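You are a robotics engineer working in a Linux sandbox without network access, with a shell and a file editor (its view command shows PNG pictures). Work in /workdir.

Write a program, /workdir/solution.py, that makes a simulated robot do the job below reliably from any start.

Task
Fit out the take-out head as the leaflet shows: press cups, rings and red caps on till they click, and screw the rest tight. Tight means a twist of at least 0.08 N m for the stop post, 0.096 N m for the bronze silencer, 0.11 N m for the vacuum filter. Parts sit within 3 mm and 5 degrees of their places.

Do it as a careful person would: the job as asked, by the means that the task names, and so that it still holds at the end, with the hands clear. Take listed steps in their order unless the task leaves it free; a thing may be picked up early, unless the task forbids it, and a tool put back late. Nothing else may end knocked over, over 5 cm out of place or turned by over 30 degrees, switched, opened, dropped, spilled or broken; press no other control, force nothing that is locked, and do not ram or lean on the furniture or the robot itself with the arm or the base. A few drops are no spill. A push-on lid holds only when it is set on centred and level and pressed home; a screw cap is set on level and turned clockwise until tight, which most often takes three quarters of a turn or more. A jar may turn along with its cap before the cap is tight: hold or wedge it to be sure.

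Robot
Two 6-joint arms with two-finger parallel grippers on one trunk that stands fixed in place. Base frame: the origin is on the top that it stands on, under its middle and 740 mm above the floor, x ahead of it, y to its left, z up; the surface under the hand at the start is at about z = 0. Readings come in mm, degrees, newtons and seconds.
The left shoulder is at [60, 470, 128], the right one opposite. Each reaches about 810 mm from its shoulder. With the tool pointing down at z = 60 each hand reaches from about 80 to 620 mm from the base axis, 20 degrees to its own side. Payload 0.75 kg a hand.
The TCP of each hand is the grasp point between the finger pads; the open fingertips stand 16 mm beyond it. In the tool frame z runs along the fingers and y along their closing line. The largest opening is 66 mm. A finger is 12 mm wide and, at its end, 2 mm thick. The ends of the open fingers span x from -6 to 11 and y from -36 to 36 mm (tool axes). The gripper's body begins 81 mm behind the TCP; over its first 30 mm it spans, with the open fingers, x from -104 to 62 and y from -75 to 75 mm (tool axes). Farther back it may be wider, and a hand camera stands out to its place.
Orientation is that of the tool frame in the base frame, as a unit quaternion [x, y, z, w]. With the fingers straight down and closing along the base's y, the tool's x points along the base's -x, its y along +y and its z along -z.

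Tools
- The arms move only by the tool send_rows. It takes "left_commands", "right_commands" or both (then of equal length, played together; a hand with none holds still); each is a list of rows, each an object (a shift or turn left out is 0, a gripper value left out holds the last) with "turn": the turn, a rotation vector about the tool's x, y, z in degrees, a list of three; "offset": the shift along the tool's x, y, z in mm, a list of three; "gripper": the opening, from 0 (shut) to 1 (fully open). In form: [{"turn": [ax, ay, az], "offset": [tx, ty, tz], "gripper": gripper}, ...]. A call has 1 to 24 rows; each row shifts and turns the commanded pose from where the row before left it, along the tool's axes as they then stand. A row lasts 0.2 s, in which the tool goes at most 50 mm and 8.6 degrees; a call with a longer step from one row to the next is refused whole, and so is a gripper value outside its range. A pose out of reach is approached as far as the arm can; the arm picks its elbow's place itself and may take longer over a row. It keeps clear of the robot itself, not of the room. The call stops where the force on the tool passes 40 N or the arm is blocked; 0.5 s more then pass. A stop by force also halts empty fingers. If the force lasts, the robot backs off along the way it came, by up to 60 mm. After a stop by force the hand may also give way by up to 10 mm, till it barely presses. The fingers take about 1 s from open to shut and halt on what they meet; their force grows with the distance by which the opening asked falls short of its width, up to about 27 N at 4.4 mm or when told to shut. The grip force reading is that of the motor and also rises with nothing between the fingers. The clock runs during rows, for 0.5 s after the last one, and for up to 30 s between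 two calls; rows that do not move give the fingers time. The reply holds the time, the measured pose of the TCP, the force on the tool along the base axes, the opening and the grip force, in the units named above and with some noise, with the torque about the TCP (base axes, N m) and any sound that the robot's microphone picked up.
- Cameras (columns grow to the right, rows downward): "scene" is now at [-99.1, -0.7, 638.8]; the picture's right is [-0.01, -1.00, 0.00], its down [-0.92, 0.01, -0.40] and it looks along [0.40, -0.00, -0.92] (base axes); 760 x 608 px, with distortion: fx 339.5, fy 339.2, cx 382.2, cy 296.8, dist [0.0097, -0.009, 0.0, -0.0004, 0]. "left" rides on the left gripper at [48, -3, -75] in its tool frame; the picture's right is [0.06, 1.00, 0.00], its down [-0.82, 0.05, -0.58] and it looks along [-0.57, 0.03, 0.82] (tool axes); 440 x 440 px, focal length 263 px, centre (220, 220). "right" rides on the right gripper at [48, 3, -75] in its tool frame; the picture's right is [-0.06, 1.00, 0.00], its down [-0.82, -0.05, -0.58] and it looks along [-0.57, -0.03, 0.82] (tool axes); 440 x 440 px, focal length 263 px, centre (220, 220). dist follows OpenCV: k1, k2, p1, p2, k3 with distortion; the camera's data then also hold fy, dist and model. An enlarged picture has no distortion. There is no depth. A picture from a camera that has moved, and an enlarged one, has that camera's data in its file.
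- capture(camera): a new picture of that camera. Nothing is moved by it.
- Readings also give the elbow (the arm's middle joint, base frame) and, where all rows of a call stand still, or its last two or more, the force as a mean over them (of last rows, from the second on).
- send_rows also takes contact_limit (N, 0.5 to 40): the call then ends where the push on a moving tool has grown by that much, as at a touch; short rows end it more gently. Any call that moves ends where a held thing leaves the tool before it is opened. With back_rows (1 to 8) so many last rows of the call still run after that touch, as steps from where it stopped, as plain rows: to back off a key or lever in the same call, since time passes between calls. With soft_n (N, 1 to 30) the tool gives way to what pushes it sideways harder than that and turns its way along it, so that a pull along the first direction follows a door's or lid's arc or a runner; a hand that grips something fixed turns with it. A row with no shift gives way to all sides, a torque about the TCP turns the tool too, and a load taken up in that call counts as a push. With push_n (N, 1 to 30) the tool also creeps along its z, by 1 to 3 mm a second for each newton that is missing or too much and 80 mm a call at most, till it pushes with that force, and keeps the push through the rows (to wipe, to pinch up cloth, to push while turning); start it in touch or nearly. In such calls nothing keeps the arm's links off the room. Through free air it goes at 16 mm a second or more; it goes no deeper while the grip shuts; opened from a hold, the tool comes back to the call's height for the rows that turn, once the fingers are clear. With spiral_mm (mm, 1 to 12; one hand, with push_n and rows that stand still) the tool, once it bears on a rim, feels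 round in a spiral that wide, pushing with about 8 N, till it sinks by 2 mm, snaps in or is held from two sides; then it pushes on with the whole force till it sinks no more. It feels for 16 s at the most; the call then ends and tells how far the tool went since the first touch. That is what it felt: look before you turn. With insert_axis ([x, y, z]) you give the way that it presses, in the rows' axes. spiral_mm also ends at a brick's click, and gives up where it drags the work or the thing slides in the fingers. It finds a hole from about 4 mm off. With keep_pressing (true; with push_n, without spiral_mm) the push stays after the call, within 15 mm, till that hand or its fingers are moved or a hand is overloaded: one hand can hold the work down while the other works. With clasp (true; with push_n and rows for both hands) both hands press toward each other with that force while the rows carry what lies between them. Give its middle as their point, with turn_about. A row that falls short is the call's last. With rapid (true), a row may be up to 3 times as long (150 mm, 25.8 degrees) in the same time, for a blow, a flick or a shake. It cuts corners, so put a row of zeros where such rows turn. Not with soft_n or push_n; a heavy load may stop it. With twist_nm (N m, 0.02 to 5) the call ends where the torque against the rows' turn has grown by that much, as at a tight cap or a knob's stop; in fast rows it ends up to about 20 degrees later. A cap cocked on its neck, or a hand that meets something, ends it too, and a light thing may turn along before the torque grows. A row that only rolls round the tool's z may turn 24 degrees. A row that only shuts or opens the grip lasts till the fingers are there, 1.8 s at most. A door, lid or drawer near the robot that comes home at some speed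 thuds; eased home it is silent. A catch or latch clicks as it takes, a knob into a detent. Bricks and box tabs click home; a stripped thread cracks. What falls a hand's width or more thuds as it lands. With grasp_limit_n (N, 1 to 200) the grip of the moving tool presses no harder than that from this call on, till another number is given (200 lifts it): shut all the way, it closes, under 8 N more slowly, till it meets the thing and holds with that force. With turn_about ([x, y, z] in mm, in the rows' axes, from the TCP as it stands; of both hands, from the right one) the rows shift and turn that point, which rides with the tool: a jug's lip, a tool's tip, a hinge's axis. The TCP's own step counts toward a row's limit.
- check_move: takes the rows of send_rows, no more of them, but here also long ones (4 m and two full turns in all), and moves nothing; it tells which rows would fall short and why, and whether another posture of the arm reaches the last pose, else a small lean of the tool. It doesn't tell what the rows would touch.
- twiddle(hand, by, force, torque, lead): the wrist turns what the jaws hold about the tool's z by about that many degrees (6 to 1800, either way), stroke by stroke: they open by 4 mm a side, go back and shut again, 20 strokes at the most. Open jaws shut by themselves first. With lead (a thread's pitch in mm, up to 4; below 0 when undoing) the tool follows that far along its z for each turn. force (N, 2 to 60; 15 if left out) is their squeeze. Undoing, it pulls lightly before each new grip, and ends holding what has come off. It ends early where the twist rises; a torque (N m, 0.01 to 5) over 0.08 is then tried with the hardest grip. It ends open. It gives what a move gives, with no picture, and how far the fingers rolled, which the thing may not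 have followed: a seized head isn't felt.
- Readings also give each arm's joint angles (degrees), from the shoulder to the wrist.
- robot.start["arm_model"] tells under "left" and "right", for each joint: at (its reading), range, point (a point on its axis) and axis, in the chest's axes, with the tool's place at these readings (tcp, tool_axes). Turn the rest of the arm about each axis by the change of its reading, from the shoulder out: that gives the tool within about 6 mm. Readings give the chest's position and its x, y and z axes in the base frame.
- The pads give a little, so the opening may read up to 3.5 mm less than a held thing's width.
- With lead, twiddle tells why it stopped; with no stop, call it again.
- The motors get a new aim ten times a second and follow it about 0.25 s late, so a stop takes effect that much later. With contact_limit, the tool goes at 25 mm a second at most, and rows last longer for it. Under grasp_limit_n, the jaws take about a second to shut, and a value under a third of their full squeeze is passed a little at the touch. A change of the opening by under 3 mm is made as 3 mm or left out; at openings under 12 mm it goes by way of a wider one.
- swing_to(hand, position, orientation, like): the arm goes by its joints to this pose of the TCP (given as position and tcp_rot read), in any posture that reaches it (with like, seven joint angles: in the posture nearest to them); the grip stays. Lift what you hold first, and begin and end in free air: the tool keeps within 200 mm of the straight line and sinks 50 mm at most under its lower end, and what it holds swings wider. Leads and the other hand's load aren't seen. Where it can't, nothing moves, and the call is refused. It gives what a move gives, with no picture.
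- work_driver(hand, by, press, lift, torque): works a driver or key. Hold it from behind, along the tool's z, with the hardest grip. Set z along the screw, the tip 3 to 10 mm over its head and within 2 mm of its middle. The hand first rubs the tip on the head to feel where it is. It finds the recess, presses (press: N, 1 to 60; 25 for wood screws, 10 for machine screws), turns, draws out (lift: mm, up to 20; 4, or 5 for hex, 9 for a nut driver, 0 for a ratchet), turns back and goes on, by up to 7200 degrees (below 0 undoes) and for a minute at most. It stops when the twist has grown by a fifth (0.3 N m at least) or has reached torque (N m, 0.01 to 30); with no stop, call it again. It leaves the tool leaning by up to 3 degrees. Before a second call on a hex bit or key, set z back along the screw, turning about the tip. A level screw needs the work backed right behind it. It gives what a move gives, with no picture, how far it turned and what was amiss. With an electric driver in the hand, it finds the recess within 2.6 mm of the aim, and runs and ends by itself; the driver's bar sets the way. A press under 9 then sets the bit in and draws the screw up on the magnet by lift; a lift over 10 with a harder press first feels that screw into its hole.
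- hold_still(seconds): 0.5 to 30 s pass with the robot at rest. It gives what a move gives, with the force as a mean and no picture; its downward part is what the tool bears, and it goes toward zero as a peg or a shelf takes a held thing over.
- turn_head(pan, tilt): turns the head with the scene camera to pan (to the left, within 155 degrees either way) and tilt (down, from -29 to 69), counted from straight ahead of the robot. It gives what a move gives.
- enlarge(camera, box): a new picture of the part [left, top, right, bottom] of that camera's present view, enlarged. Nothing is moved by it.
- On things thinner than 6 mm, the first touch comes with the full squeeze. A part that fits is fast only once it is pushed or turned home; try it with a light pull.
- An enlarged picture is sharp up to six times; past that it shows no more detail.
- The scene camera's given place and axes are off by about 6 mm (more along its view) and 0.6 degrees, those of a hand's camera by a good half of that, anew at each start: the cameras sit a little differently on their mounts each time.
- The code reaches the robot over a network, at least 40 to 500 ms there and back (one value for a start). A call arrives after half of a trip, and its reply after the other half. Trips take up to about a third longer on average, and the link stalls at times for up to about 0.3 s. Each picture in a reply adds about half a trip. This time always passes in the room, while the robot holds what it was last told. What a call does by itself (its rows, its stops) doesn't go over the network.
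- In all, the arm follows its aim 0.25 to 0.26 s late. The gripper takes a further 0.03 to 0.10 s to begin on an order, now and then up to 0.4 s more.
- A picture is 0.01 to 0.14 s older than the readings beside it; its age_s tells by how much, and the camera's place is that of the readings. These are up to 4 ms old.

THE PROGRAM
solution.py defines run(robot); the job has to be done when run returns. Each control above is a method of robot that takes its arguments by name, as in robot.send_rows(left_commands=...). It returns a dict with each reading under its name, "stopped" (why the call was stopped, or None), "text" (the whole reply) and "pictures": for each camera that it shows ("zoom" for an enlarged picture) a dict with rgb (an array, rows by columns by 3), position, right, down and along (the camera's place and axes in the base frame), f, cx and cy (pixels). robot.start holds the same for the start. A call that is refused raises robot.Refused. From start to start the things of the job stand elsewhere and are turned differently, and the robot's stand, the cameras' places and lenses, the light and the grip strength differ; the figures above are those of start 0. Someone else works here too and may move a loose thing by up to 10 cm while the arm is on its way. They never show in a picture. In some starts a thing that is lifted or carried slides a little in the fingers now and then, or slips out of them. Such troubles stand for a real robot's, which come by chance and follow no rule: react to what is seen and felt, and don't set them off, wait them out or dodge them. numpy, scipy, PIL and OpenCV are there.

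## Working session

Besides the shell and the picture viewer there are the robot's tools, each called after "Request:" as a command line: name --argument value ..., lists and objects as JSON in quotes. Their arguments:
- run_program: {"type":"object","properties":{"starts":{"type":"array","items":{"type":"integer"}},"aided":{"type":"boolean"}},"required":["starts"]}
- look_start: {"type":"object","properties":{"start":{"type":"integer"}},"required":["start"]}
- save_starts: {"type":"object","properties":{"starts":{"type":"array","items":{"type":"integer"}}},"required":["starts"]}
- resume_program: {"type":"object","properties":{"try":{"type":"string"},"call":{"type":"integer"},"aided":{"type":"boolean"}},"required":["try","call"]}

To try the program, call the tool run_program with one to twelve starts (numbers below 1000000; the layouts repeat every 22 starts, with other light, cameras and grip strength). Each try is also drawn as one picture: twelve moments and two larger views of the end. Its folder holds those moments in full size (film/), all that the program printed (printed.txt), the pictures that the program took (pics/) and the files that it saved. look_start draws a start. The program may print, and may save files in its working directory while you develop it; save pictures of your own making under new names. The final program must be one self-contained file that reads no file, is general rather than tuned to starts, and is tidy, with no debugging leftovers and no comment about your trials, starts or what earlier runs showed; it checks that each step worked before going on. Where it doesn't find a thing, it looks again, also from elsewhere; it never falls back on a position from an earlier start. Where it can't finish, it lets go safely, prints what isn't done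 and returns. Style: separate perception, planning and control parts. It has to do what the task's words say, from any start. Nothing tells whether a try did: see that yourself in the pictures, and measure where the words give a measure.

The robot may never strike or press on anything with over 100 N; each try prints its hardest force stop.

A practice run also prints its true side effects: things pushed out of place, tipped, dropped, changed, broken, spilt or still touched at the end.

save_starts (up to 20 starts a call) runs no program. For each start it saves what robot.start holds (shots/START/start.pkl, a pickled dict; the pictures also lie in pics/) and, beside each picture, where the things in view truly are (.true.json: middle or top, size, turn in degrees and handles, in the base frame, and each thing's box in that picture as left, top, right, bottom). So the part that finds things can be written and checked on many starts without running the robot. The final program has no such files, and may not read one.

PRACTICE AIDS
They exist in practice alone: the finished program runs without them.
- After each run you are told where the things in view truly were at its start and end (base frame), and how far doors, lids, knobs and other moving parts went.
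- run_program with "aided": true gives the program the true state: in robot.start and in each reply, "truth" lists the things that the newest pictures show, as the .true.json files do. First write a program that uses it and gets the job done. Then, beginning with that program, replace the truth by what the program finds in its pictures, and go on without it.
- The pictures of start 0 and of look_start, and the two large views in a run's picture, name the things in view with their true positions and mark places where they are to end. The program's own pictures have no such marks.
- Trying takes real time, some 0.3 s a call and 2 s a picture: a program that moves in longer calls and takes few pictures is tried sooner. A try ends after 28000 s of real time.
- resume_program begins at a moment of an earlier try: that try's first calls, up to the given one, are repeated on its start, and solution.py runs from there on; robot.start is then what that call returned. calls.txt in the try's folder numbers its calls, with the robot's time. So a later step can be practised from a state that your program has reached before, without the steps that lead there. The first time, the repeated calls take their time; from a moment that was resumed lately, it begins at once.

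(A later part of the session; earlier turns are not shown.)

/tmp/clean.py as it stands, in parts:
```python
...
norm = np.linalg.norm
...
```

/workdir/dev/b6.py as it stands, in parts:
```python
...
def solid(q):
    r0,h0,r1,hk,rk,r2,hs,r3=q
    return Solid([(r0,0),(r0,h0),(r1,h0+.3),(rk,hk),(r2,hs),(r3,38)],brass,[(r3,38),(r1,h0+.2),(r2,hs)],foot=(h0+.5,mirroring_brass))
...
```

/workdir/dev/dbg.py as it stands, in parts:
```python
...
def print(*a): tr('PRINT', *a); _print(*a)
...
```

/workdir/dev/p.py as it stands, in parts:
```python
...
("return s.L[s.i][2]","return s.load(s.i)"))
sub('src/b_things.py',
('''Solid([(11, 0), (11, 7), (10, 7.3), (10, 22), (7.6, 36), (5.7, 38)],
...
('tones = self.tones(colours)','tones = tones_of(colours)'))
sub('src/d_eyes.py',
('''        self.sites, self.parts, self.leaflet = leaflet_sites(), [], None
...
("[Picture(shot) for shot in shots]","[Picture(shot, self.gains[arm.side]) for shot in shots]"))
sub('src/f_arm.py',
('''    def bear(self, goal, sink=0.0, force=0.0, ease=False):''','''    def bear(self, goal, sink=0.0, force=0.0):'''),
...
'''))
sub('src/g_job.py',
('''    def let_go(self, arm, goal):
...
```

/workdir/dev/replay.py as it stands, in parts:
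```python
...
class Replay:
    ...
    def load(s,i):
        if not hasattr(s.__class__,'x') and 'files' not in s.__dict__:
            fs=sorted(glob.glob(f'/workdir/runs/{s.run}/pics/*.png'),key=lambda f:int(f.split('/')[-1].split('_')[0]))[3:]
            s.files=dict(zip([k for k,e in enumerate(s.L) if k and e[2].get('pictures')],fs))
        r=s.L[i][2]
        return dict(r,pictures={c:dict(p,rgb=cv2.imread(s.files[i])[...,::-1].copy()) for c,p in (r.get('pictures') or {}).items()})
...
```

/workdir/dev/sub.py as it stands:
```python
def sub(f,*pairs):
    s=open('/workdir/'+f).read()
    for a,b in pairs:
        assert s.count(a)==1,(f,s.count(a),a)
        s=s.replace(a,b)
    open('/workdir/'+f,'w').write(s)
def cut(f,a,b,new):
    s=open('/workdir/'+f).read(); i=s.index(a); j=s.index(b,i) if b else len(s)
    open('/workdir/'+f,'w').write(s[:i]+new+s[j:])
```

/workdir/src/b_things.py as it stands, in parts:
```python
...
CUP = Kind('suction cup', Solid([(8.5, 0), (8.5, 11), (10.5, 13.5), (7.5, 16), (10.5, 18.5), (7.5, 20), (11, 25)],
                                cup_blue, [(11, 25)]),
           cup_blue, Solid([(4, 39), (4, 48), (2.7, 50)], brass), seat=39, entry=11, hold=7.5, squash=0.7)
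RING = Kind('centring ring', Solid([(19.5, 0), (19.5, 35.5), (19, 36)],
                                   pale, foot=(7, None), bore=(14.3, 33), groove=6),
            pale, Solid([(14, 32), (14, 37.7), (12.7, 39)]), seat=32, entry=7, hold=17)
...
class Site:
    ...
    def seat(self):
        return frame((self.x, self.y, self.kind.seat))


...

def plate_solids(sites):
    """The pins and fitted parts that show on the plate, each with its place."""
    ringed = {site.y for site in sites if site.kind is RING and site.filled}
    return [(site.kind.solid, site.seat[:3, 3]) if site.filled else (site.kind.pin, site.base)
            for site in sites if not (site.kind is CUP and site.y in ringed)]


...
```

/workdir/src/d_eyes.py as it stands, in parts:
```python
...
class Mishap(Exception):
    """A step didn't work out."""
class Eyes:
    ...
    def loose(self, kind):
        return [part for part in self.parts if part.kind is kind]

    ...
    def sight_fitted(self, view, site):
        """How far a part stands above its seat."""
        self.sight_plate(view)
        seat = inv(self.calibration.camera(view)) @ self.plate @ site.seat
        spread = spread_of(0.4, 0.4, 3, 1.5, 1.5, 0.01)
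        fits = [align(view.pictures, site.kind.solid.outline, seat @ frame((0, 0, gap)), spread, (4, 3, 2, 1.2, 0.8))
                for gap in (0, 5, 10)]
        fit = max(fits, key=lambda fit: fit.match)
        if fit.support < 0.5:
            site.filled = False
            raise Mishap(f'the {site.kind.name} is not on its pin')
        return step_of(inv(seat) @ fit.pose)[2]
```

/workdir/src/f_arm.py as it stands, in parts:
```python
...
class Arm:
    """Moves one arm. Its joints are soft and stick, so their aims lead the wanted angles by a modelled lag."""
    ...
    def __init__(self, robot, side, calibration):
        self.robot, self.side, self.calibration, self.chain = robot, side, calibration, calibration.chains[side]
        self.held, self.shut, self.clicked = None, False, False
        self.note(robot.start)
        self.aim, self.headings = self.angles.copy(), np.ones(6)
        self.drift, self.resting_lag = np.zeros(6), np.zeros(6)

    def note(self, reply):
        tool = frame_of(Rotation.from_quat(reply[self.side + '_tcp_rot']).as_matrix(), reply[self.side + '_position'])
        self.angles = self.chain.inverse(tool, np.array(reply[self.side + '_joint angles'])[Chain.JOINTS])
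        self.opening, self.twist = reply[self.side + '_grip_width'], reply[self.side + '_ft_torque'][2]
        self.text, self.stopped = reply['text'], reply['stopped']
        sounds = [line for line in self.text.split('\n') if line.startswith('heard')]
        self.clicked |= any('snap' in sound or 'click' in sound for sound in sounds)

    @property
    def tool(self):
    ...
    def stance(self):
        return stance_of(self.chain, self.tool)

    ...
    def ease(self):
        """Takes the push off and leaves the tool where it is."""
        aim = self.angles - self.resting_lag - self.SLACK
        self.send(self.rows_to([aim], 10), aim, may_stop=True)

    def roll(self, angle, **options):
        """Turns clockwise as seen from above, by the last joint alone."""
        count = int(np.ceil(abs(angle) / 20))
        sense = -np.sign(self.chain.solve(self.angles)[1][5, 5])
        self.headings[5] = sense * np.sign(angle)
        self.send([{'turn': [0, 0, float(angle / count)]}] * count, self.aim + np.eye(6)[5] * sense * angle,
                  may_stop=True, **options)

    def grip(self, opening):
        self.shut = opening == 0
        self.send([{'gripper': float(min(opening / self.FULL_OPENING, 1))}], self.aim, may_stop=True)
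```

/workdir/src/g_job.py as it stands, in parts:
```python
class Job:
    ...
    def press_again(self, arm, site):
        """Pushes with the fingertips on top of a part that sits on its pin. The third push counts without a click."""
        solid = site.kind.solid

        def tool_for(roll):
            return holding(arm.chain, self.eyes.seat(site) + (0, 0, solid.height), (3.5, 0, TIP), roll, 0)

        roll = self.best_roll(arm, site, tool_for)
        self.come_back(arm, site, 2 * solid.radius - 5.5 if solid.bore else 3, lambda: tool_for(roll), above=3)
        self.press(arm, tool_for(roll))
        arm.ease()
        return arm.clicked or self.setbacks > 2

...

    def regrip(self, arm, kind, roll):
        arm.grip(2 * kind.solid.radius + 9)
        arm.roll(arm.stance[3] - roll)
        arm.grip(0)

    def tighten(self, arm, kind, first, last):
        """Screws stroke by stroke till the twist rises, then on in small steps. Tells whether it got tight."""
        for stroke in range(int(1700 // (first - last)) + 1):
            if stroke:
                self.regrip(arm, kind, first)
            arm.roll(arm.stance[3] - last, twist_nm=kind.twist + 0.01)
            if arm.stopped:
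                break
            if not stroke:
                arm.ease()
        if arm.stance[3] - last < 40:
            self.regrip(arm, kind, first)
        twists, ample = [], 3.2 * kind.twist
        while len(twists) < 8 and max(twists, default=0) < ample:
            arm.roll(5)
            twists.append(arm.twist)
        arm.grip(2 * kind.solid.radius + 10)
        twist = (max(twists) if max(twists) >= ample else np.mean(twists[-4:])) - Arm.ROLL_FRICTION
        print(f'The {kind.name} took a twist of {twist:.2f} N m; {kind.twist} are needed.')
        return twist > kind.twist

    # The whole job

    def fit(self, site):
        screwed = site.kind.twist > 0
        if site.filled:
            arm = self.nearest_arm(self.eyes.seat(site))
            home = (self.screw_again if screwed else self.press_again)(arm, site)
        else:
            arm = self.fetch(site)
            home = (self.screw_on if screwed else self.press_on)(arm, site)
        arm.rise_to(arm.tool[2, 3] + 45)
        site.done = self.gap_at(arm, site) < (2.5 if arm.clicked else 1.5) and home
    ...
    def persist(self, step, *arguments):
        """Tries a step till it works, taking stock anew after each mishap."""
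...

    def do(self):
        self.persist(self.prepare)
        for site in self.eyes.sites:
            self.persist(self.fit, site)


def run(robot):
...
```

```bash
cd /workdir; ls runs/032_start223 runs/032_start223/film; python3 - <<'E'
import pickle,numpy as np
L=pickle.load(open('runs/032_start223/log.pkl','rb'))
for i in range(556,590):
    n,kw,r=L[i]
    if 'right_position' in r:
        print(i,n,len(kw.get('right_commands',[])),r['t'],r['right_position'],r['right_force'],r['right_ft_torque'],r['right_grip_width'],r['right_grip_force'],np.array(r['right_joint angles'])[[0,1,3,4,5,6]],r['stopped'])
print(L[576][2]['text'])
E
grep -l "pop" runs/*/trace.txt; grep -c "left the tool" runs/*/trace.txt | grep -v ":0"
```

```text
runs/032_start223:
calls.txt
film
film.png
log.pkl
pics
printed.txt
solution.py
trace.txt

runs/032_start223/film:
00_0s.png
01_60s.png
02_97s.png
03_162s.png
04_253s.png
05_349s.png
06_541s.png
07_704s.png
08_870s.png
09_1075s.png
10_1261s.png
11_1484s.png
557 send_rows 1 949.3 [244.6, -140.5, 70.4] [3.0, 4.7, 3.4] [-0.26, 0.1, 0.03] 19.5 30.0 [  58.7   12.1  105.6    4.2   65.  -149.9] None
558 send_rows 1 950.4 [244.0, -140.2, 68.4] [0.8, 1.6, 7.4] [-0.12, 0.21, 0.03] 19.5 29.3 [  58.9   12.2  105.8    4.1   64.6 -149.8] None
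559 send_rows 1 951.4 [244.0, -140.2, 68.3] [1.3, 4.1, 13.0] [-0.26, 0.22, 0.0] 19.5 30.2 [  58.9   12.2  105.8    4.1   64.6 -149.7] None
560 send_rows 1 952.5 [244.0, -140.2, 68.3] [2.2, 4.8, 16.1] [-0.29, 0.21, 0.03] 19.5 30.6 [  58.9   12.2  105.9    4.1   64.5 -149.7] None
561 send_rows 16 957.4 [243.6, -139.9, 66.9] [0.0, 0.6, 10.4] [-0.25, 0.28, -0.04] 19.5 29.6 [ 59.1  12.3 106.    4.   64.3 149.7] None
562 send_rows 1 958.5 [243.6, -139.8, 66.9] [-2.1, -0.8, 1.2] [0.15, 0.16, -0.12] 19.5 30.0 [ 59.1  12.3 106.    4.   64.3 150. ] None
563 send_rows 1 959.8 [244.4, -140.5, 66.7] [-0.9, -0.4, -0.2] [-0.16, 0.18, -0.06] 31.5 0.0 [ 59.1  12.3 106.    3.6  64.3 149.7] None
564 send_rows 15 963.7 [244.8, -139.7, 67.0] [0.1, 2.0, 1.2] [-0.16, 0.06, 0.03] 31.5 0.0 [  59.    12.3  106.     3.8   64.  -148.8] None
565 send_rows 1 965.1 [245.0, -140.0, 67.0] [-0.7, 0.9, 0.7] [0.02, -0.07, 0.0] 19.5 29.4 [  59.    12.3  106.     3.7   64.  -149.1] None
566 send_rows 15 969.1 [243.9, -139.1, 66.6] [-0.7, 1.9, 0.1] [-0.32, 0.1, 0.09] 19.5 30.2 [ 59.2  12.4 106.    3.8  64.  150. ] None
567 send_rows 1 970.4 [244.4, -139.3, 66.7] [-1.3, -2.3, -1.8] [0.24, -0.17, 0.02] 31.5 0.0 [ 59.1  12.4 106.    3.8  64.  150.3] None
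568 send_rows 15 974.2 [244.9, -139.8, 66.9] [-1.0, -0.9, -2.7] [0.28, -0.11, -0.04] 31.5 0.0 [  59.    12.3  106.     3.6   64.  -148.6] None
569 send_rows 1 975.7 [245.1, -140.1, 66.9] [-0.9, -0.5, 0.6] [0.13, -0.13, -0.01] 19.5 30.0 [  59.    12.3  106.     3.5   64.1 -149.4] None
570 send_rows 16 979.9 [244.3, -139.1, 66.0] [-2.8, -2.8, 0.1] [0.23, -0.1, -0.03] 19.5 30.5 [ 59.1  12.4 106.1   3.8  63.9 150. ] None
571 send_rows 1 981.1 [244.8, -139.3, 66.1] [-2.3, -2.2, -2.0] [0.22, -0.14, 0.01] 31.5 0.0 [ 59.   12.4 106.    3.8  63.9 150.3] None
572 send_rows 15 985.0 [245.5, -139.5, 66.6] [-0.9, -3.3, -2.4] [0.2, -0.11, -0.01] 31.5 0.1 [  59.    12.4  106.     3.6   63.8 -148. ] None
573 send_rows 1 986.3 [245.8, -139.8, 66.7] [-0.7, -1.0, -0.5] [0.06, 0.02, 0.02] 19.5 30.4 [  59.    12.4  106.     3.5   63.9 -148.7] None
574 send_rows 15 990.8 [240.1, -132.5, 67.8] [-0.6, 0.7, -0.3] [0.01, -0.03, -0.02] 0.0 23.7 [ 59.8  12.3 105.8   4.5  63.3 132.1] stopped in row 15 (right hand): the held thing left the tool; the commanded pose is now the measured one
575 send_rows 1 992.2 [240.0, -132.5, 67.8] [0.1, -2.0, -0.7] [0.08, -0.05, 0.01] 31.0 0.1 [ 59.8  12.3 105.8   4.5  63.3 132.1] None
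576 send_rows 15 995.6 [242.3, -132.5, 70.3] [-1.3, 0.3, 0.8] [0.22, -0.11, 0.02] 30.7 0.1 [ 59.3  12.  105.7   4.9  63.3 -62.3] stopped in row 13 (right hand): the arm was blocked (hand on something outside); the commanded pose is now the measured one
577 send_rows 1 997.0 [243.5, -133.9, 70.4] [-2.9, -3.0, -1.4] [0.33, -0.12, 0.01] 0.0 23.7 [ 59.2  12.  105.7   4.7  63.4 -61.4] None
578 send_rows 1 998.2 [243.6, -134.1, 70.5] [0.1, 1.6, 1.4] [-0.21, 0.06, 0.07] 0.0 23.0 [ 59.1  12.  105.7   5.   63.5 -56.8] None
579 send_rows 1 999.2 [244.0, -134.1, 70.4] [2.1, 3.8, 2.2] [-0.08, 0.11, -0.01] 0.0 23.3 [ 59.   12.  105.7   4.9  63.4 -51.8] None
580 send_rows 1 1000.3 [244.2, -134.0, 70.3] [-0.9, -1.4, -0.5] [0.04, 0.02, -0.01] 0.0 23.2 [ 59.   12.  105.7   4.8  63.4 -46.7] None
581 send_rows 1 1001.4 [243.7, -134.0, 70.3] [-1.8, -2.7, -0.4] [0.15, -0.15, 0.01] 0.0 23.3 [ 59.   12.  105.7   4.9  63.5 -41.9] None
582 send_rows 1 1002.4 [244.1, -134.0, 70.3] [-1.8, -2.2, -0.8] [0.2, -0.03, -0.05] 0.0 23.5 [ 59.   12.  105.7   4.9  63.4 -36.7] None
583 send_rows 1 1003.5 [244.4, -134.2, 70.2] [0.4, 0.5, 0.7] [0.0, 0.06, -0.01] 0.0 23.3 [ 59.   12.  105.7   4.8  63.4 -31.5] None
584 send_rows 1 1004.6 [243.8, -134.0, 70.2] [-2.6, -2.4, 0.1] [0.2, -0.21, 0.03] 0.0 23.8 [ 59.   12.  105.7   4.9  63.5 -27. ] None
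585 send_rows 1 1005.7 [244.2, -133.8, 70.2] [-0.2, -0.5, 0.6] [0.0, 0.06, -0.02] 0.0 23.2 [ 59.   12.  105.7   4.9  63.3 -21.8] None
586 send_rows 1 1007.1 [244.2, -133.9, 70.0] [1.9, 2.8, 1.5] [-0.26, 0.15, 0.05] 32.0 0.1 [ 59.   12.  105.8   4.9  63.3 -21.5] None
587 send_rows 8 1009.6 [247.6, -135.0, 120.0] [0.3, -0.1, -8.0] [0.28, -0.11, -0.05] 32.0 0.0 [ 58.5   8.  101.1   4.5  71.2 -20.3] None
t: 995.6
left_position: [288.4, 469.8, 229.3]
left_tcp_rot: [0.017, 1.0, 0.01, -0.003]
left_force: [-0.2, 0.0, 0.6]
left_ft_torque: [-0.01, 0.0, -0.01]
left_grip_width: 25.9
left_grip_force: 0.0
left_joint angles: [1.1, -24.6, 0.0, 114.0, -1.2, 91.0, -0.8]
left_elbow: [-11.1, 471.0, 426.0]
right_position: [242.3, -132.5, 70.3]
right_tcp_rot: [0.862, -0.505, -0.039, 0.008]
right_force: [-1.3, 0.3, 0.8]
right_ft_torque: [0.22, -0.11, 0.02]
right_grip_width: 30.7
right_grip_force: 0.1
right_joint angles: [59.3, 12.0, 0.0, 105.7, 4.9, 63.3, -62.3]
right_elbow: [121.9, -365.8, 409.0]
right joints allow a turn about the tool's z of: [230.0, -110.0]
chest position: [0.0, -0.0, 128.0]
chest axes: [[1.0, 0.0, 0.0], [0.0, 1.0, 0.0], [0.0, 0.0, 1.0]]
head pan, tilt: [-3.9, 62.1]
heard: pop
stops so far: 1
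stopped in row 13 (right hand): the arm was blocked (hand on something outside); the commanded pose is now the measured one
runs/032_start223/trace.txt
runs/032_start223/trace.txt:1
```

View /workdir/runs/032_start223/film.png

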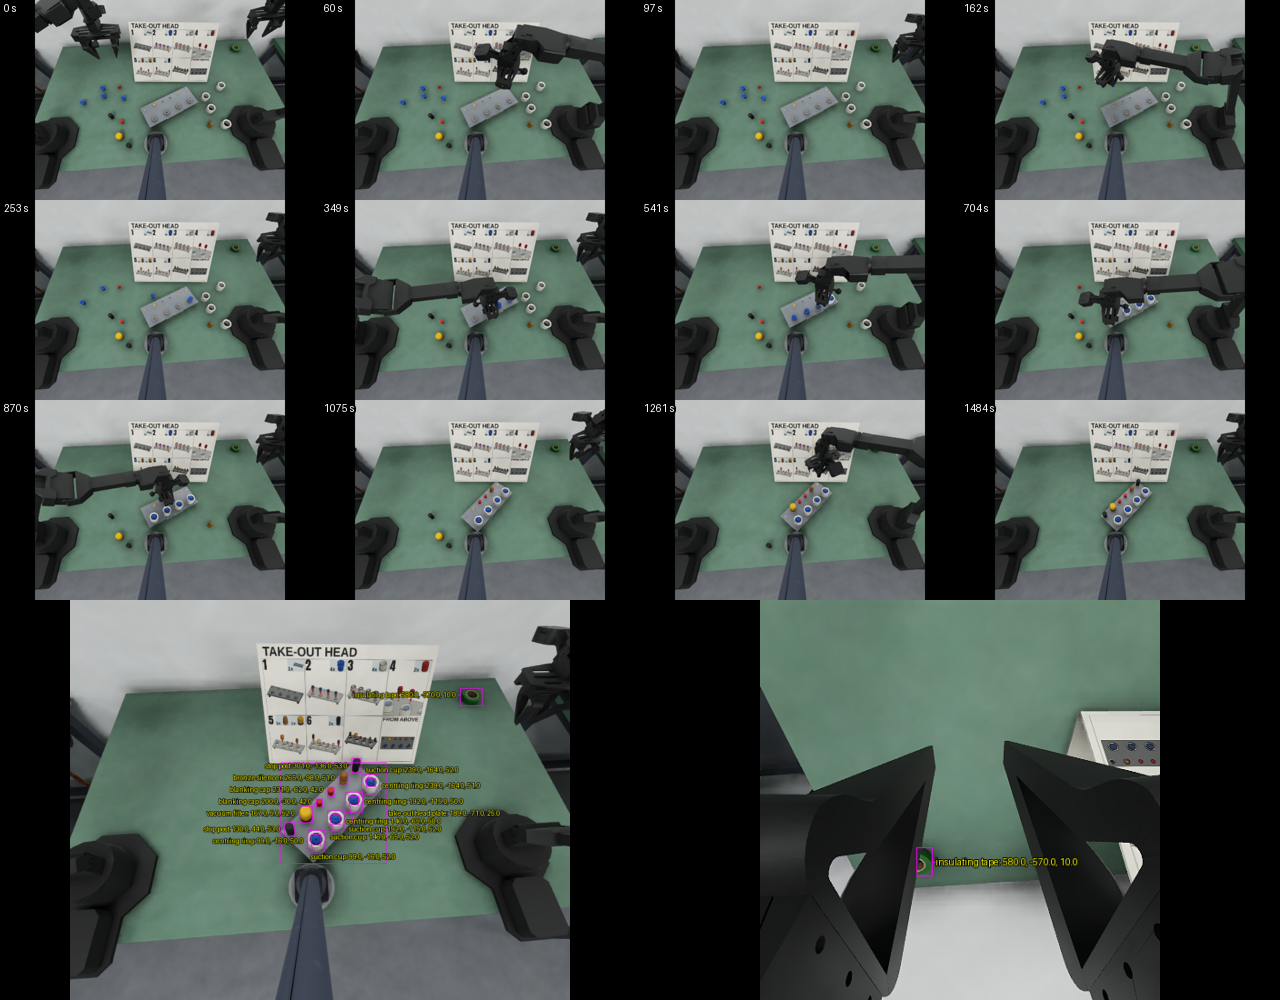

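```bash
cd /workdir; cat > dev/e10.py <<'E'
# e10.py PREFIX...: strokes of each screwed part: total turn at the stop, drift of the tool
import glob,pickle,sys,re,numpy as np
np.set_printoptions(precision=1,suppress=True,linewidth=250)
rows=[]
for d in sorted(sum([glob.glob(f'runs/{p}*') for p in sys.argv[1:]],[])):
    try: L=pickle.load(open(d+'/log.pkl','rb'))
    except Exception: continue
    cur=None; prev=None
    for i,(n,kw,r) in enumerate(L):
        if n!='send_rows': continue
        s='left' if 'left_commands' in kw else 'right'
        if 'twist_nm' in kw:
            if cur is None or i-cur['last']>14 or cur['done']: cur=dict(run=d[5:],k=kw['twist_nm'],tot=0,n=0,p0=np.array(prev[s+'_position']),done=False,i=i,dr=[],gf=r[s+'_grip_force']); rows.append(cur)
            cur['last']=i; cur['n']+=1; cur['tot']+=r[s+'_joint angles'][6]-prev[s+'_joint angles'][6]
            cur['dr'].append(round(float(np.linalg.norm((np.array(r[s+'_position'])-cur['p0'])[:2])),1)); cur['z']=r[s+'_position'][2]-cur['p0'][2]
            cur['done']=bool(r['stopped']); cur['why']=(r['stopped'] or '')[30:52]; cur['w']=r[s+'_grip_width']
        prev=r
for k in sorted({r['k'] for r in rows}):
    R=[r for r in rows if r['k']==k]; print('k',k,len(R)); print(np.sort([round(r['tot']) for r in R]))
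    print(' drift',np.sort([r['dr'][-1] for r in R])); print(' z',np.sort([r['z'] for r in R]))
    for r in R:
        if abs(r['tot']-1075)>25: print('   ',r['run'],r['i'],r['n'],round(r['tot']),r['dr'],r['why'],r['w'],r['gf'])
E
python3 dev/e10.py 02 03
```

```text
k 0.09 105
[-1797 -1392 -1362 -1116 -1105 -1104 -1100 -1100 -1099 -1098 -1098 -1098 -1096 -1095 -1094 -1094 -1094 -1094 -1093 -1091 -1091 -1090 -1090 -1090 -1090 -1089 -1089 -1089 -1089 -1088 -1088 -1087 -1087 -1086 -1085 -1085 -1085 -1084 -1083 -1083 -1082
 -1080 -1078 -1077 -1077 -1077 -1075 -1074 -1074 -1073 -1070  1071  1072  1072  1074  1075  1076  1078  1079  1080  1081  1081  1082  1083  1083  1084  1084  1085  1085  1085  1086  1086  1086  1086  1086  1088  1088  1088  1088  1089  1089  1089
  1089  1090  1090  1091  1091  1091  1092  1093  1093  1097  1097  1100  1100  1102  1104  1108  1127  1149  1151  1156  1211  1258  1795]
 drift [0.2 0.2 0.2 0.2 0.2 0.2 0.3 0.3 0.3 0.3 0.3 0.3 0.4 0.4 0.4 0.4 0.4 0.4 0.4 0.4 0.4 0.5 0.5 0.6 0.6 0.6 0.6 0.7 0.7 0.7 0.7 0.8 0.8 0.8 0.8 0.8 0.8 0.9 0.9 0.9 0.9 0.9 0.9 0.9 0.9 1.  1.  1.  1.  1.  1.1 1.1 1.1 1.1 1.1 1.1 1.1 1.2 1.2 1.2 1.2 1.3
 1.3 1.3 1.3 1.3 1.3 1.3 1.3 1.4 1.4 1.4 1.4 1.4 1.5 1.5 1.5 1.5 1.5 1.6 1.6 1.6 1.6 1.6 1.6 1.7 1.8 1.8 1.8 1.9 2.  2.1 2.1 2.3 2.3 2.4 2.5 2.8 2.9 3.  3.1 3.7 3.9 4.2 4.9]
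 z [-7.9 -6.3 -5.9 -5.3 -5.2 -5.1 -5.  -4.8 -4.7 -3.8 -3.5 -3.4 -3.3 -3.2 -3.1 -3.1 -3.1 -3.  -2.9 -2.9 -2.8 -2.8 -2.7 -2.7 -2.6 -2.6 -2.6 -2.5 -2.5 -2.5 -2.5 -2.5 -2.4 -2.4 -2.4 -2.4 -2.4 -2.3 -2.3 -2.3 -2.2 -2.2 -2.2 -2.2 -2.1 -2.1 -2.1 -2.1 -2.1
 -2.1 -2.1 -2.1 -2.  -2.  -2.  -2.  -2.  -2.  -2.  -2.  -1.9 -1.9 -1.9 -1.9 -1.9 -1.9 -1.8 -1.8 -1.8 -1.8 -1.8 -1.7 -1.7 -1.7 -1.7 -1.7 -1.7 -1.6 -1.6 -1.6 -1.6 -1.6 -1.6 -1.5 -1.5 -1.5 -1.5 -1.5 -1.5 -1.4 -1.4 -1.3 -1.3 -1.3 -1.3 -1.2 -1.2 -1.1
 -1.1 -1.1 -1.  -0.9 -0.7 -0.6 -0.3]
    020_start2 705 5 1156 [1.6, 2.7, 2.1, 2.2, 1.4] : the torque grew by t 17.6 25.9
    021_start0 698 6 1211 [3.7, 2.1, 2.9, 2.7, 3.0, 3.7]  the torque grew by th 17.3 26.7
    021_start0 754 6 -1083 [1.6, 1.3, 0.7, 0.6, 0.2, 0.2] the torque grew by the 17.6 27.0
    021_start12 828 6 -1089 [0.5, 1.0, 1.6, 1.8, 1.5, 1.6] the torque grew by the 17.6 32.7
    021_start19 650 5 1151 [3.9, 3.4, 3.0, 3.9, 2.9] : the torque grew by t 17.6 29.9
    021_start19 710 6 -1080 [1.4, 1.1, 1.1, 1.2, 1.8, 1.3] the torque grew by the 17.6 29.7
    021_start20 739 6 -1094 [0.7, 0.9, 1.2, 1.1, 1.3, 1.1] the torque grew by the 17.5 32.7
    021_start3 835 6 -1087 [1.0, 0.3, 0.3, 0.3, 0.3, 0.4] the torque grew by the 17.6 24.7
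    021_start9 820 6 1258 [0.9, 0.5, 0.7, 0.5, 0.7, 0.8]  the torque grew by th 17.4 32.9
    021_start9 876 6 -1090 [1.6, 0.5, 1.1, 1.8, 0.6, 1.1] the torque grew by the 17.4 33.0
    023_start1 690 4 -1090 [0.3, 1.1, 0.8, 1.1]  the torque grew by th 17.7 26.2
    023_start10 764 4 -1070 [0.8, 0.5, 0.9, 0.5]  the torque grew by th 17.6 29.1
    023_start13 756 4 -1098 [0.7, 0.7, 0.7, 1.3]  the torque grew by th 17.2 33.1
    023_start14 675 4 1102 [0.7, 0.5, 1.0, 1.4] : the torque grew by t 17.3 25.9
    023_start14 729 4 -1085 [0.3, 0.1, 0.3, 0.4]  the torque grew by th 17.6 26.2
    023_start16 771 4 -1094 [0.1, 1.3, 0.3, 1.8]  the torque grew by th 17.4 32.9
    023_start2 654 4 -1104 [0.6, 0.7, 0.9, 0.3]  the torque grew by th 17.6 25.1
    023_start20 677 4 -1074 [0.1, 0.9, 0.2, 0.2]  the torque grew by th 17.5 33.3
    023_start3 767 4 -1088 [1.0, 1.3, 1.3, 3.9]  the torque grew by th 17.6 24.9
    023_start4 752 4 -1090 [0.4, 0.4, 1.3, 0.7]  the torque grew by th 17.5 31.0
    023_start5 661 4 1127 [0.8, 1.0, 1.0, 1.6] : the torque grew by t 17.4 30.6
    023_start5 711 4 -1091 [0.2, 0.9, 0.2, 0.3]  the torque grew by th 17.4 30.4
    023_start9 770 4 -1089 [0.1, 1.3, 0.7, 0.3]  the torque grew by th 17.4 33.2
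    027_start0 1216 4 -1100 [0.6, 0.6, 0.8, 2.1]  the torque grew by th 17.6 27.1
    027_start11 986 6 1795 [1.8, 1.8, 2.0, 2.3, 1.7, 1.6]  0.0 32.9
    027_start11 1268 6 -1797 [2.1, 2.2, 3.1, 2.0, 1.5, 2.5]  0.0 33.2
    027_start11 1365 4 -1087 [0.3, 0.2, 0.2, 1.2]  the torque grew by th 17.0 32.6
    027_start12 1158 5 -1392 [3.4, 3.5, 3.8, 3.0, 4.2]  the torque grew by th 17.6 32.7
    027_start15 998 4 -1085 [0.4, 0.7, 0.5, 0.9]  the torque grew by th 17.6 26.7
    027_start17 1271 5 -1362 [2.4, 2.3, 2.5, 2.5, 1.5]  the torque grew by th 17.4 32.8
    027_start19 897 4 -1093 [0.1, 0.6, 0.8, 1.4]  the torque grew by th 17.6 29.8
    027_start21 1378 4 -1094 [0.6, 0.7, 0.9, 0.9]  the torque grew by th 17.5 32.0
    027_start6 1124 4 -1086 [0.6, 1.6, 0.9, 2.0]  the torque grew by th 17.7 24.4
    027_start7 1206 4 -1077 [0.4, 0.7, 1.2, 0.9]  the torque grew by th 17.6 32.7
    028_start110 736 4 -1085 [0.6, 0.4, 1.1, 1.0]  the torque grew by th 17.5 29.7
    028_start112 736 4 -1095 [1.1, 0.6, 0.5, 2.8]  the torque grew by th 17.3 33.1
    028_start116 724 4 -1082 [0.4, 0.6, 0.4, 0.8]  the torque grew by th 17.5 32.8
    028_start117 860 4 -1098 [0.8, 1.0, 0.6, 1.7]  the torque grew by th 17.4 33.0
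    028_start118 705 4 1149 [0.9, 1.3, 1.2, 0.8] : the torque grew by t 17.4 32.0
    028_start118 762 4 -1090 [0.7, 0.4, 0.6, 1.3]  the torque grew by th 17.4 32.3
    028_start121 736 4 -1116 [0.9, 0.7, 0.6, 2.3]  the torque grew by th 17.6 25.2
    028_start122 810 4 -1089 [0.6, 1.6, 1.9, 3.1]  the torque grew by th 17.4 33.2
    028_start125 714 4 -1083 [0.2, 1.4, 0.4, 1.1]  the torque grew by th 17.6 28.2
    028_start127 711 4 -1073 [0.8, 1.4, 1.5, 3.0]  the torque grew by th 17.5 29.1
    028_start128 735 4 -1094 [0.6, 0.7, 0.4, 0.6]  the torque grew by th 17.5 32.8
    028_start129 722 4 -1096 [0.4, 0.5, 0.4, 1.0]  the torque grew by th 17.7 23.2
    028_start131 713 4 -1075 [0.2, 0.7, 0.4, 0.3]  the torque grew by th 17.5 33.0
    032_start221 766 4 -1078 [0.3, 0.7, 0.3, 1.1]  the torque grew by th 17.5 33.1
    032_start222 753 4 -1077 [0.4, 1.5, 0.3, 1.5]  the torque grew by th 17.7 27.6
    032_start223 726 8 1108 [0.4, 0.5, 0.5, 0.6, 0.8, 0.9, 0.4, 1.2]  the torque grew by th 17.4 29.9
    032_start223 800 6 -1091 [0.1, 0.2, 0.8, 1.7, 2.4, 1.6]  the torque grew by th 17.6 29.6
    032_start224 814 4 -1077 [0.2, 0.8, 0.4, 0.4]  the torque grew by th 17.5 33.6
    032_start225 685 4 -1088 [0.1, 0.3, 0.1, 0.9]  the torque grew by th 17.3 29.4
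    032_start227 662 4 1100 [0.1, 0.6, 0.4, 1.0] : the torque grew by t 17.6 31.7
    032_start227 711 4 -1105 [0.3, 1.0, 1.6, 4.9]  the torque grew by th 17.6 32.2
    032_start229 806 4 -1100 [0.2, 1.3, 0.9, 2.3]  the torque grew by th 17.6 31.3
    032_start230 701 4 -1084 [0.1, 0.2, 0.4, 0.4]  the torque grew by th 17.5 32.8
    032_start233 726 4 1104 [0.2, 0.8, 0.9, 0.3] : the torque grew by t 17.6 24.6
    032_start233 780 4 -1099 [1.2, 1.2, 1.2, 1.5]  the torque grew by th 17.6 25.0
    032_start234 753 4 -1098 [0.0, 0.2, 0.7, 1.3]  the torque grew by th 17.3 32.9
    032_start236 686 4 -1089 [0.5, 0.5, 0.7, 0.4]  the torque grew by th 17.6 32.5
    032_start240 707 4 -1074 [0.4, 0.2, 0.7, 1.4]  the torque grew by th 17.7 23.9
k 0.106 55
[   5 1027 1070 1070 1072 1074 1075 1075 1078 1078 1080 1080 1081 1082 1082 1083 1083 1083 1083 1084 1084 1085 1086 1086 1086 1087 1087 1087 1087 1088 1089 1091 1091 1092 1093 1096 1097 1098 1098 1099 1100 1101 1101 1103 1104 1104 1105 1105 1106
 1115 1119 1179 1399 1795 1796]
 drift [0.1 0.2 0.2 0.3 0.4 0.4 0.4 0.5 0.5 0.5 0.6 0.6 0.6 0.6 0.7 0.7 0.8 0.8 0.8 0.8 0.9 0.9 0.9 0.9 1.  1.  1.  1.  1.1 1.1 1.2 1.2 1.3 1.3 1.4 1.4 1.4 1.5 1.5 1.5 1.5 1.6 1.6 1.6 1.7 1.8 1.8 1.9 1.9 2.  2.  2.  4.2 4.3 8.6]
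 z [-7.4 -4.7 -4.1 -4.1 -3.8 -3.5 -3.3 -3.2 -3.2 -3.2 -3.2 -3.1 -3.1 -3.1 -3.1 -2.9 -2.9 -2.9 -2.9 -2.9 -2.8 -2.8 -2.8 -2.8 -2.8 -2.8 -2.7 -2.7 -2.6 -2.6 -2.4 -2.3 -2.3 -2.3 -2.3 -2.3 -2.3 -2.2 -2.1 -2.1 -2.1 -2.1 -2.  -2.  -2.  -1.9 -1.8 -1.7 -1.7
 -1.6 -1.5 -1.2 -0.5 -0.1  1.3]
    020_start2 574 5 1027 [3.1, 0.4, 3.8, 2.9, 4.2]  the torque grew by th 19.7 25.2
    021_start0 563 5 1115 [1.4, 0.6, 1.2, 1.5, 2.0]  the torque grew by th 19.4 27.1
    021_start10 629 5 1119 [0.9, 1.7, 1.1, 2.1, 1.6]  the torque grew by th 19.7 29.0
    021_start3 632 5 1101 [0.5, 1.6, 1.1, 0.8, 0.6]  the torque grew by th 19.6 24.9
    023_start10 581 4 1103 [0.8, 1.8, 0.8, 0.1] : the torque grew by t 19.7 28.8
    027_start0 760 6 1795 [0.4, 1.1, 1.9, 2.0, 1.6, 2.0]  0.0 27.2
    027_start11 836 4 1104 [1.5, 1.1, 0.6, 1.9] : the torque grew by t 19.2 32.8
    027_start19 629 5 1399 [1.8, 2.6, 2.3, 2.1, 1.8] : the torque grew by t 19.5 30.3
    027_start21 741 6 1796 [1.4, 1.5, 1.9, 1.9, 2.1, 1.3]  0.0 32.3
    028_start117 615 4 1104 [0.5, 1.2, 0.9, 0.8] : the torque grew by t 19.4 33.3
    028_start127 514 4 1106 [0.2, 0.8, 0.8, 0.2] : the torque grew by t 19.5 29.1
    032_start223 561 4 1179 [0.5, 1.1, 1.1, 8.6] : the held thing left  0.0 29.6
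    032_start223 610 1 5 [0.3]  the torque grew by th 19.5 29.5
    032_start225 490 4 1101 [0.3, 1.1, 0.1, 1.1] : the torque grew by t 19.6 29.0
    032_start229 602 4 1105 [0.7, 1.2, 0.5, 0.4] : the torque grew by t 19.5 31.0
    032_start240 518 4 1105 [0.7, 1.4, 1.2, 0.7] : the torque grew by t 19.7 24.0
k 0.12 52
[-1100 -1096 -1094 -1093 -1091 -1090 -1090 -1090 -1090 -1089 -1089 -1089 -1089 -1088 -1088 -1088 -1088 -1088 -1088 -1088 -1088 -1086 -1086 -1086 -1086 -1085 -1085 -1085 -1085 -1085 -1084 -1084 -1083 -1083 -1082 -1082 -1081 -1081 -1081 -1080 -1079
 -1078 -1076 -1076 -1074 -1074 -1074 -1073 -1073 -1071 -1011   -61]
 drift [0.1 0.1 0.2 0.3 0.3 0.4 0.4 0.5 0.6 0.6 0.6 0.7 0.8 0.8 0.8 0.9 1.1 1.2 1.3 1.3 1.4 1.4 1.4 1.6 1.8 2.  2.  2.1 2.2 2.2 2.3 2.4 2.4 2.4 2.5 2.6 2.6 2.7 2.7 2.8 3.  3.1 3.3 3.6 3.6 3.6 3.9 4.  4.7 5.1 6.1 8. ]
 z [-5.5 -4.8 -4.8 -4.6 -4.5 -4.2 -4.2 -4.1 -4.  -4.  -4.  -4.  -3.9 -3.9 -3.8 -3.8 -3.8 -3.8 -3.8 -3.7 -3.6 -3.6 -3.6 -3.5 -3.4 -3.4 -3.4 -3.4 -3.3 -3.3 -3.3 -3.2 -3.2 -3.1 -3.1 -3.  -3.  -3.  -2.9 -2.9 -2.9 -2.8 -2.8 -2.7 -2.5 -2.4 -2.4 -2.3 -2.2
 -2.2 -2.  -1.4]
    020_start2 622 5 -1011 [1.7, 1.6, 0.8, 1.1, 0.8] the torque grew by the 27.5 25.4
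    021_start0 619 5 -1071 [0.9, 0.4, 0.2, 0.4, 1.3] the torque grew by the 27.4 26.9
    021_start10 691 5 -1089 [3.6, 3.0, 3.5, 3.5, 3.9] the torque grew by the 27.3 29.4
    021_start12 681 5 -1088 [0.6, 1.8, 1.9, 1.9, 3.1] the torque grew by the 27.3 33.0
    021_start19 582 1 -61 [1.4] the torque grew by the 29.2 29.7
    021_start20 601 5 -1088 [1.0, 3.3, 3.2, 2.3, 2.7] the torque grew by the 27.3 33.0
    021_start3 682 5 -1090 [0.9, 0.8, 2.7, 2.0, 3.0] the torque grew by the 27.2 24.7
    021_start9 730 5 -1089 [1.8, 2.3, 2.3, 2.0, 2.7] the torque grew by the 27.3 32.8
    023_start1 568 4 -1074 [0.0, 1.0, 0.1, 0.2]  the torque grew by th 27.5 26.1
    023_start10 635 4 -1082 [0.5, 0.9, 1.7, 1.4]  the torque grew by th 27.3 29.0
    023_start13 631 4 -1088 [0.6, 0.7, 0.4, 0.4]  the torque grew by th 27.4 32.7
    023_start14 588 4 -1076 [0.7, 0.7, 0.4, 0.3]  the torque grew by th 27.4 26.0
    023_start16 640 4 -1100 [1.0, 0.7, 0.9, 0.6]  the torque grew by th 27.4 33.0
    023_start2 540 4 -1073 [0.4, 0.8, 0.6, 1.1]  the torque grew by th 27.3 25.3
    023_start20 562 4 -1081 [0.1, 2.2, 2.2, 3.6]  the torque grew by th 27.3 33.2
    023_start3 635 4 -1088 [0.4, 0.9, 1.4, 2.5]  the torque grew by th 27.5 24.5
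    023_start4 621 4 -1084 [1.0, 1.0, 1.4, 0.9]  the torque grew by th 27.6 31.1
    023_start5 588 4 -1086 [0.5, 0.7, 1.0, 0.5]  the torque grew by th 27.5 31.4
    023_start9 646 4 -1089 [0.5, 0.5, 0.6, 0.3]  the torque grew by th 27.3 33.4
    026_start8 122 4 -1088 [0.7, 2.0, 1.2, 2.4]  the torque grew by th 27.4 30.8
    027_start0 965 4 -1084 [0.4, 1.7, 2.0, 2.8]  the torque grew by th 27.4 26.7
    027_start11 914 4 -1088 [0.4, 0.3, 0.4, 5.1]  the torque grew by th 27.1 33.1
    027_start12 989 4 -1081 [0.3, 1.5, 1.7, 4.0]  the torque grew by th 27.3 32.5
    027_start15 785 4 -1089 [0.3, 0.1, 0.2, 0.6]  the torque grew by th 27.4 26.8
    027_start17 1131 4 -1085 [0.4, 1.2, 1.2, 1.8]  the torque grew by th 27.3 33.0
    027_start19 729 4 -1085 [0.6, 1.0, 1.1, 2.0]  the torque grew by th 27.3 29.7
    027_start6 747 4 -1085 [0.4, 1.3, 1.5, 2.0]  the torque grew by th 27.5 23.8
    027_start7 838 4 -1076 [0.9, 0.9, 0.8, 0.8]  the torque grew by th 27.3 33.4
    028_start110 607 4 -1081 [0.3, 0.1, 0.2, 0.1]  the torque grew by th 27.4 30.5
    028_start112 579 4 -1090 [0.0, 1.4, 0.6, 2.2]  the torque grew by th 27.2 33.2
    028_start116 586 4 -1088 [0.3, 1.8, 1.6, 2.6]  the torque grew by th 27.4 32.8
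    028_start117 700 4 -1086 [0.8, 0.4, 0.6, 0.6]  the torque grew by th 27.5 33.2
    028_start118 615 4 -1080 [0.2, 1.7, 1.3, 0.8]  the torque grew by th 27.3 31.1
    028_start121 594 4 -1096 [1.2, 3.2, 3.0, 8.0]  the torque grew by th 27.5 24.8
    028_start122 671 4 -1074 [0.8, 2.8, 3.4, 4.7]  the torque grew by th 27.3 33.2
    028_start125 575 4 -1073 [0.4, 0.2, 0.3, 0.4]  the torque grew by th 27.7 28.0
    028_start127 591 4 -1085 [0.4, 0.5, 0.6, 2.4]  the torque grew by th 27.5 28.3
    028_start128 600 4 -1082 [0.3, 0.7, 1.4, 2.4]  the torque grew by th 27.5 32.8
    028_start129 580 4 -1090 [0.3, 0.9, 0.6, 0.7]  the torque grew by th 27.5 24.1
    028_start131 584 4 -1086 [0.1, 0.1, 0.2, 2.3]  the torque grew by th 27.5 33.2
    032_start221 609 4 -1079 [0.9, 1.8, 1.2, 2.6]  the torque grew by th 27.6 33.3
    032_start222 629 4 -1088 [0.2, 0.2, 0.2, 1.3]  the torque grew by th 27.6 26.7
    032_start223 650 4 -1083 [0.5, 0.3, 1.5, 1.6]  the torque grew by th 27.4 30.0
    032_start224 672 4 -1085 [0.4, 1.2, 0.7, 3.6]  the torque grew by th 27.3 33.6
    032_start225 542 4 -1078 [0.3, 1.0, 1.5, 1.2]  the torque grew by th 27.4 28.8
    032_start227 585 4 -1090 [0.2, 0.9, 0.3, 1.4]  the torque grew by th 27.3 32.4
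    032_start229 663 4 -1094 [0.8, 2.6, 2.5, 2.1]  the torque grew by th 27.5 31.1
    032_start230 568 4 -1083 [0.2, 1.0, 0.8, 3.6]  the torque grew by th 27.6 32.7
    032_start233 638 4 -1091 [1.2, 1.5, 1.0, 3.3]  the torque grew by th 27.5 24.7
    032_start234 566 19 -1074 [0.0, 1.1, 1.3, 0.8, 0.6, 0.8, 0.5, 0.3, 0.7, 0.0, 0.4, 0.3, 0.3, 0.2, 0.4, 0.4, 0.8, 0.4, 0.1] the torque grew by the 27.5 33.4
    032_start236 554 4 -1093 [0.8, 3.7, 3.7, 6.1]  the torque grew by th 27.5 32.1
    032_start240 578 4 -1086 [0.6, 1.1, 2.1, 2.2]  the torque grew by th 27.5 24.1
```

```bash
cd /workdir; python3 - <<'E'
import sys; sys.path.insert(0,'dev')
from sub import *
sub('src/b_things.py',
('''def plate_solids(sites):
    """The pins and fitted parts that show on the plate, each with its place."""
    ringed = {site.y for site in sites if site.kind is RING and site.filled}
    return [(site.kind.solid, site.seat[:3, 3]) if site.filled else (site.kind.pin, site.base)
            for site in sites if not (site.kind is CUP and site.y in ringed)]
''','''def uncovered(sites):
    """All sites but those of cups that have their rings round them."""
    ringed = {site.y for site in sites if site.kind is RING and site.filled}
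    return [site for site in sites if not (site.kind is CUP and site.y in ringed)]


def plate_solids(sites):
    """The pins and fitted parts that show on the plate, each with its place."""
    return [(site.kind.solid, site.seat[:3, 3]) if site.filled else (site.kind.pin, site.base)
            for site in uncovered(sites)]
'''))
sub('src/d_eyes.py',("            site.filled = False\n","            site.filled = site.done = False\n"))
sub('src/f_arm.py',
("self.held, self.shut, self.clicked = None, False, False","self.held, self.shut, self.clicked, self.pops = None, False, False, 0"),
("""        self.clicked |= any('snap' in sound or 'click' in sound for sound in sounds)
""","""        self.clicked |= any('snap' in sound or 'click' in sound for sound in sounds)
        self.pops += any('pop' in sound for sound in sounds)
"""))
cut('src/g_job.py','    def regrip(self','    # The whole job','''    def regrip(self, arm, kind, roll):
        """Lets go of a screwed part, turns back to this roll and takes hold again."""
        arm.grip(2 * kind.solid.radius + 9)
        arm.roll(arm.stance[3] - roll, twist_nm=0.1)
        if arm.stopped:
            raise Mishap(f'the fingers met something beside the {kind.name}')
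        arm.grip(0)

    def turn(self, arm, kind, angle, **options):
        """Screws a part on by this angle, if the fingers are on it before and after."""
        if arm.opening > kind.solid.radius:
            arm.roll(angle, **options)
        if arm.opening <= kind.solid.radius:
            raise Mishap(f'the fingers are off the {kind.name}')

    def tighten(self, arm, kind, first, last):
        """Screws stroke by stroke till the twist rises, then on in small steps. Tells whether it got tight."""
        for stroke in range(int(1700 // (first - last)) + 1):
            if stroke:
                self.regrip(arm, kind, first)
            self.turn(arm, kind, arm.stance[3] - last, twist_nm=0.6 * kind.twist)
            if arm.stopped:
                break
            if not stroke:
                arm.ease()
        if arm.stance[3] - last < 40:
            self.regrip(arm, kind, last + 50)
        twists, ample = [], 2.7 * kind.twist
        while len(twists) < 8 and max(twists, default=0) < ample:
            self.turn(arm, kind, 5)
            twists.append(arm.twist - Arm.ROLL_FRICTION)
        arm.grip(2 * kind.solid.radius + 10)
        twist = max(twists) if max(twists) >= ample else np.mean(twists[-4:])
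        print(f'The {kind.name} took a twist of {twist:.2f} N m; {kind.twist} are needed.')
        return twist > kind.twist

''')
sub('src/g_job.py',
('''        """Pushes with the fingertips on top of a part that sits on its pin. The third push counts without a click."""
''','''        """Pushes with the fingertips on top of a part that sits on its pin.

        A push counts without a click if the part was home before, or if it is the third.
        """
'''),
("return arm.clicked or self.setbacks > 2","return arm.clicked or site.done or self.setbacks > 2"),
('''        for site in self.eyes.sites:
            self.persist(self.fit, site)
''','''        for site in self.eyes.sites:
            self.persist(self.fit, site)
            self.mend()
'''),
('''    def do(self):
''','''    def mend(self):
        """Presses all pressed parts once more if one was heard to pop loose."""
        if any(arm.pops for arm in self.arms):
            for arm in self.arms:
                arm.pops = 0
            for site in uncovered(self.eyes.sites):
                if site.done and not site.kind.twist:
                    self.persist(self.fit, site)

    def do(self):
'''))
E
cat dev/t.sh 2>/dev/null; ls dev; grep -n "replay" -r dev/*.py | head; tail -3 runs/032_start223/calls.txt; sed -n 568,580p runs/032_start223/calls.txt | cut -c1-150
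```

```text
#!/bin/bash
# t.sh run pattern before after
grep -v "^      [a-z]*\((LY.*)\)\? q" runs/$1/trace.txt | grep -m${5:-1} -B$3 -A$4 -- "$2" | sed 's/ plate \[.*//; s/ drift.*//' | cut -c1-${W:-175}
T6.pkl
T6b.pkl
a1.py
a10.py
a11.py
a12.py
a13.py
a14.py
a15.py
a16.py
a17.py
a18.py
a19.py
a2.py
a3.py
a4.py
a5.py
a6.py
a7.py
a8.py
a9.py
b1.py
b10.py
b2.py
b3.py
b4.py
b5.py
b6.py
b7.py
b8.py
b9.py
base.py
c1.py
c2.py
c3.py
c4.py
c5.py
c6.py
c7.py
c8.py
d1.py
d2.py
d3.py
d4.py
d5.py
d6.py
d7.py
d8.py
d9.py
dbg.py
dump.py
e1.py
e10.py
e11.py
e2.py
e3.py
e4.py
e5.py
e6.py
e7.py
e8.py
e9.py
ev.py
faults.py
fit.py
kin.py
lib.py
only_prepare.py
p.py
pic.py
replay.py
resume.py
snap.py
snap_021_start0_100.pkl
snap_021_start3_100.pkl
snap_023_start8_509.pkl
snap_023_start8_520.pkl
sub.py
t.sh
x.py
x1.py
dev/a18.py:1:exec(open('/workdir/dev/replay.py').read())
dev/a18.py:3:    j=replay(run,50); T=json.load(open(f'shots/{run[9:]}/pics/000_scene.true.json'))['things']; _print([t for t in TRACE if 'pole' in t], j.calibration.state[:12], j.calibration.state[24:30], j.calibration.state[30:]-[*T[0]['centre'][:2],T[0]['yaw']+90])
dev/a19.py:1:exec(open('/workdir/dev/replay.py').read())
dev/b2.py:1:exec(open('/workdir/dev/replay.py').read())
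dev/b2.py:3:j=replay('020_start2',755)
dev/c1.py:3:exec(open(f'/workdir/runs/{run_}/solution.py').read()); STATE['replay']=True
dev/c1.py:4:exec(open('/workdir/dev/replay.py').read().split("STATE['replay']=True")[1])
dev/c1.py:14:j=replay(run_,max(want))
dev/c3.py:3:exec(open(f'/workdir/runs/{run_}/solution.py').read()); STATE['replay']=True
dev/c3.py:4:exec(open('/workdir/dev/replay.py').read().split("STATE['replay']=True")[1])
833 1476.5 s enlarge
834 1478.8 s send_rows
835 1483.7 s send_rows
568 974.2 s send_rows
569 975.7 s send_rows
570 979.9 s send_rows
571 981.1 s send_rows
572 985.0 s send_rows
573 986.3 s send_rows
574 990.8 s send_rows
575 992.2 s send_rows
576 995.6 s send_rows
577 997.0 s send_rows
578 998.2 s send_rows
579 999.2 s send_rows
580 1000.3 s send_rows
```

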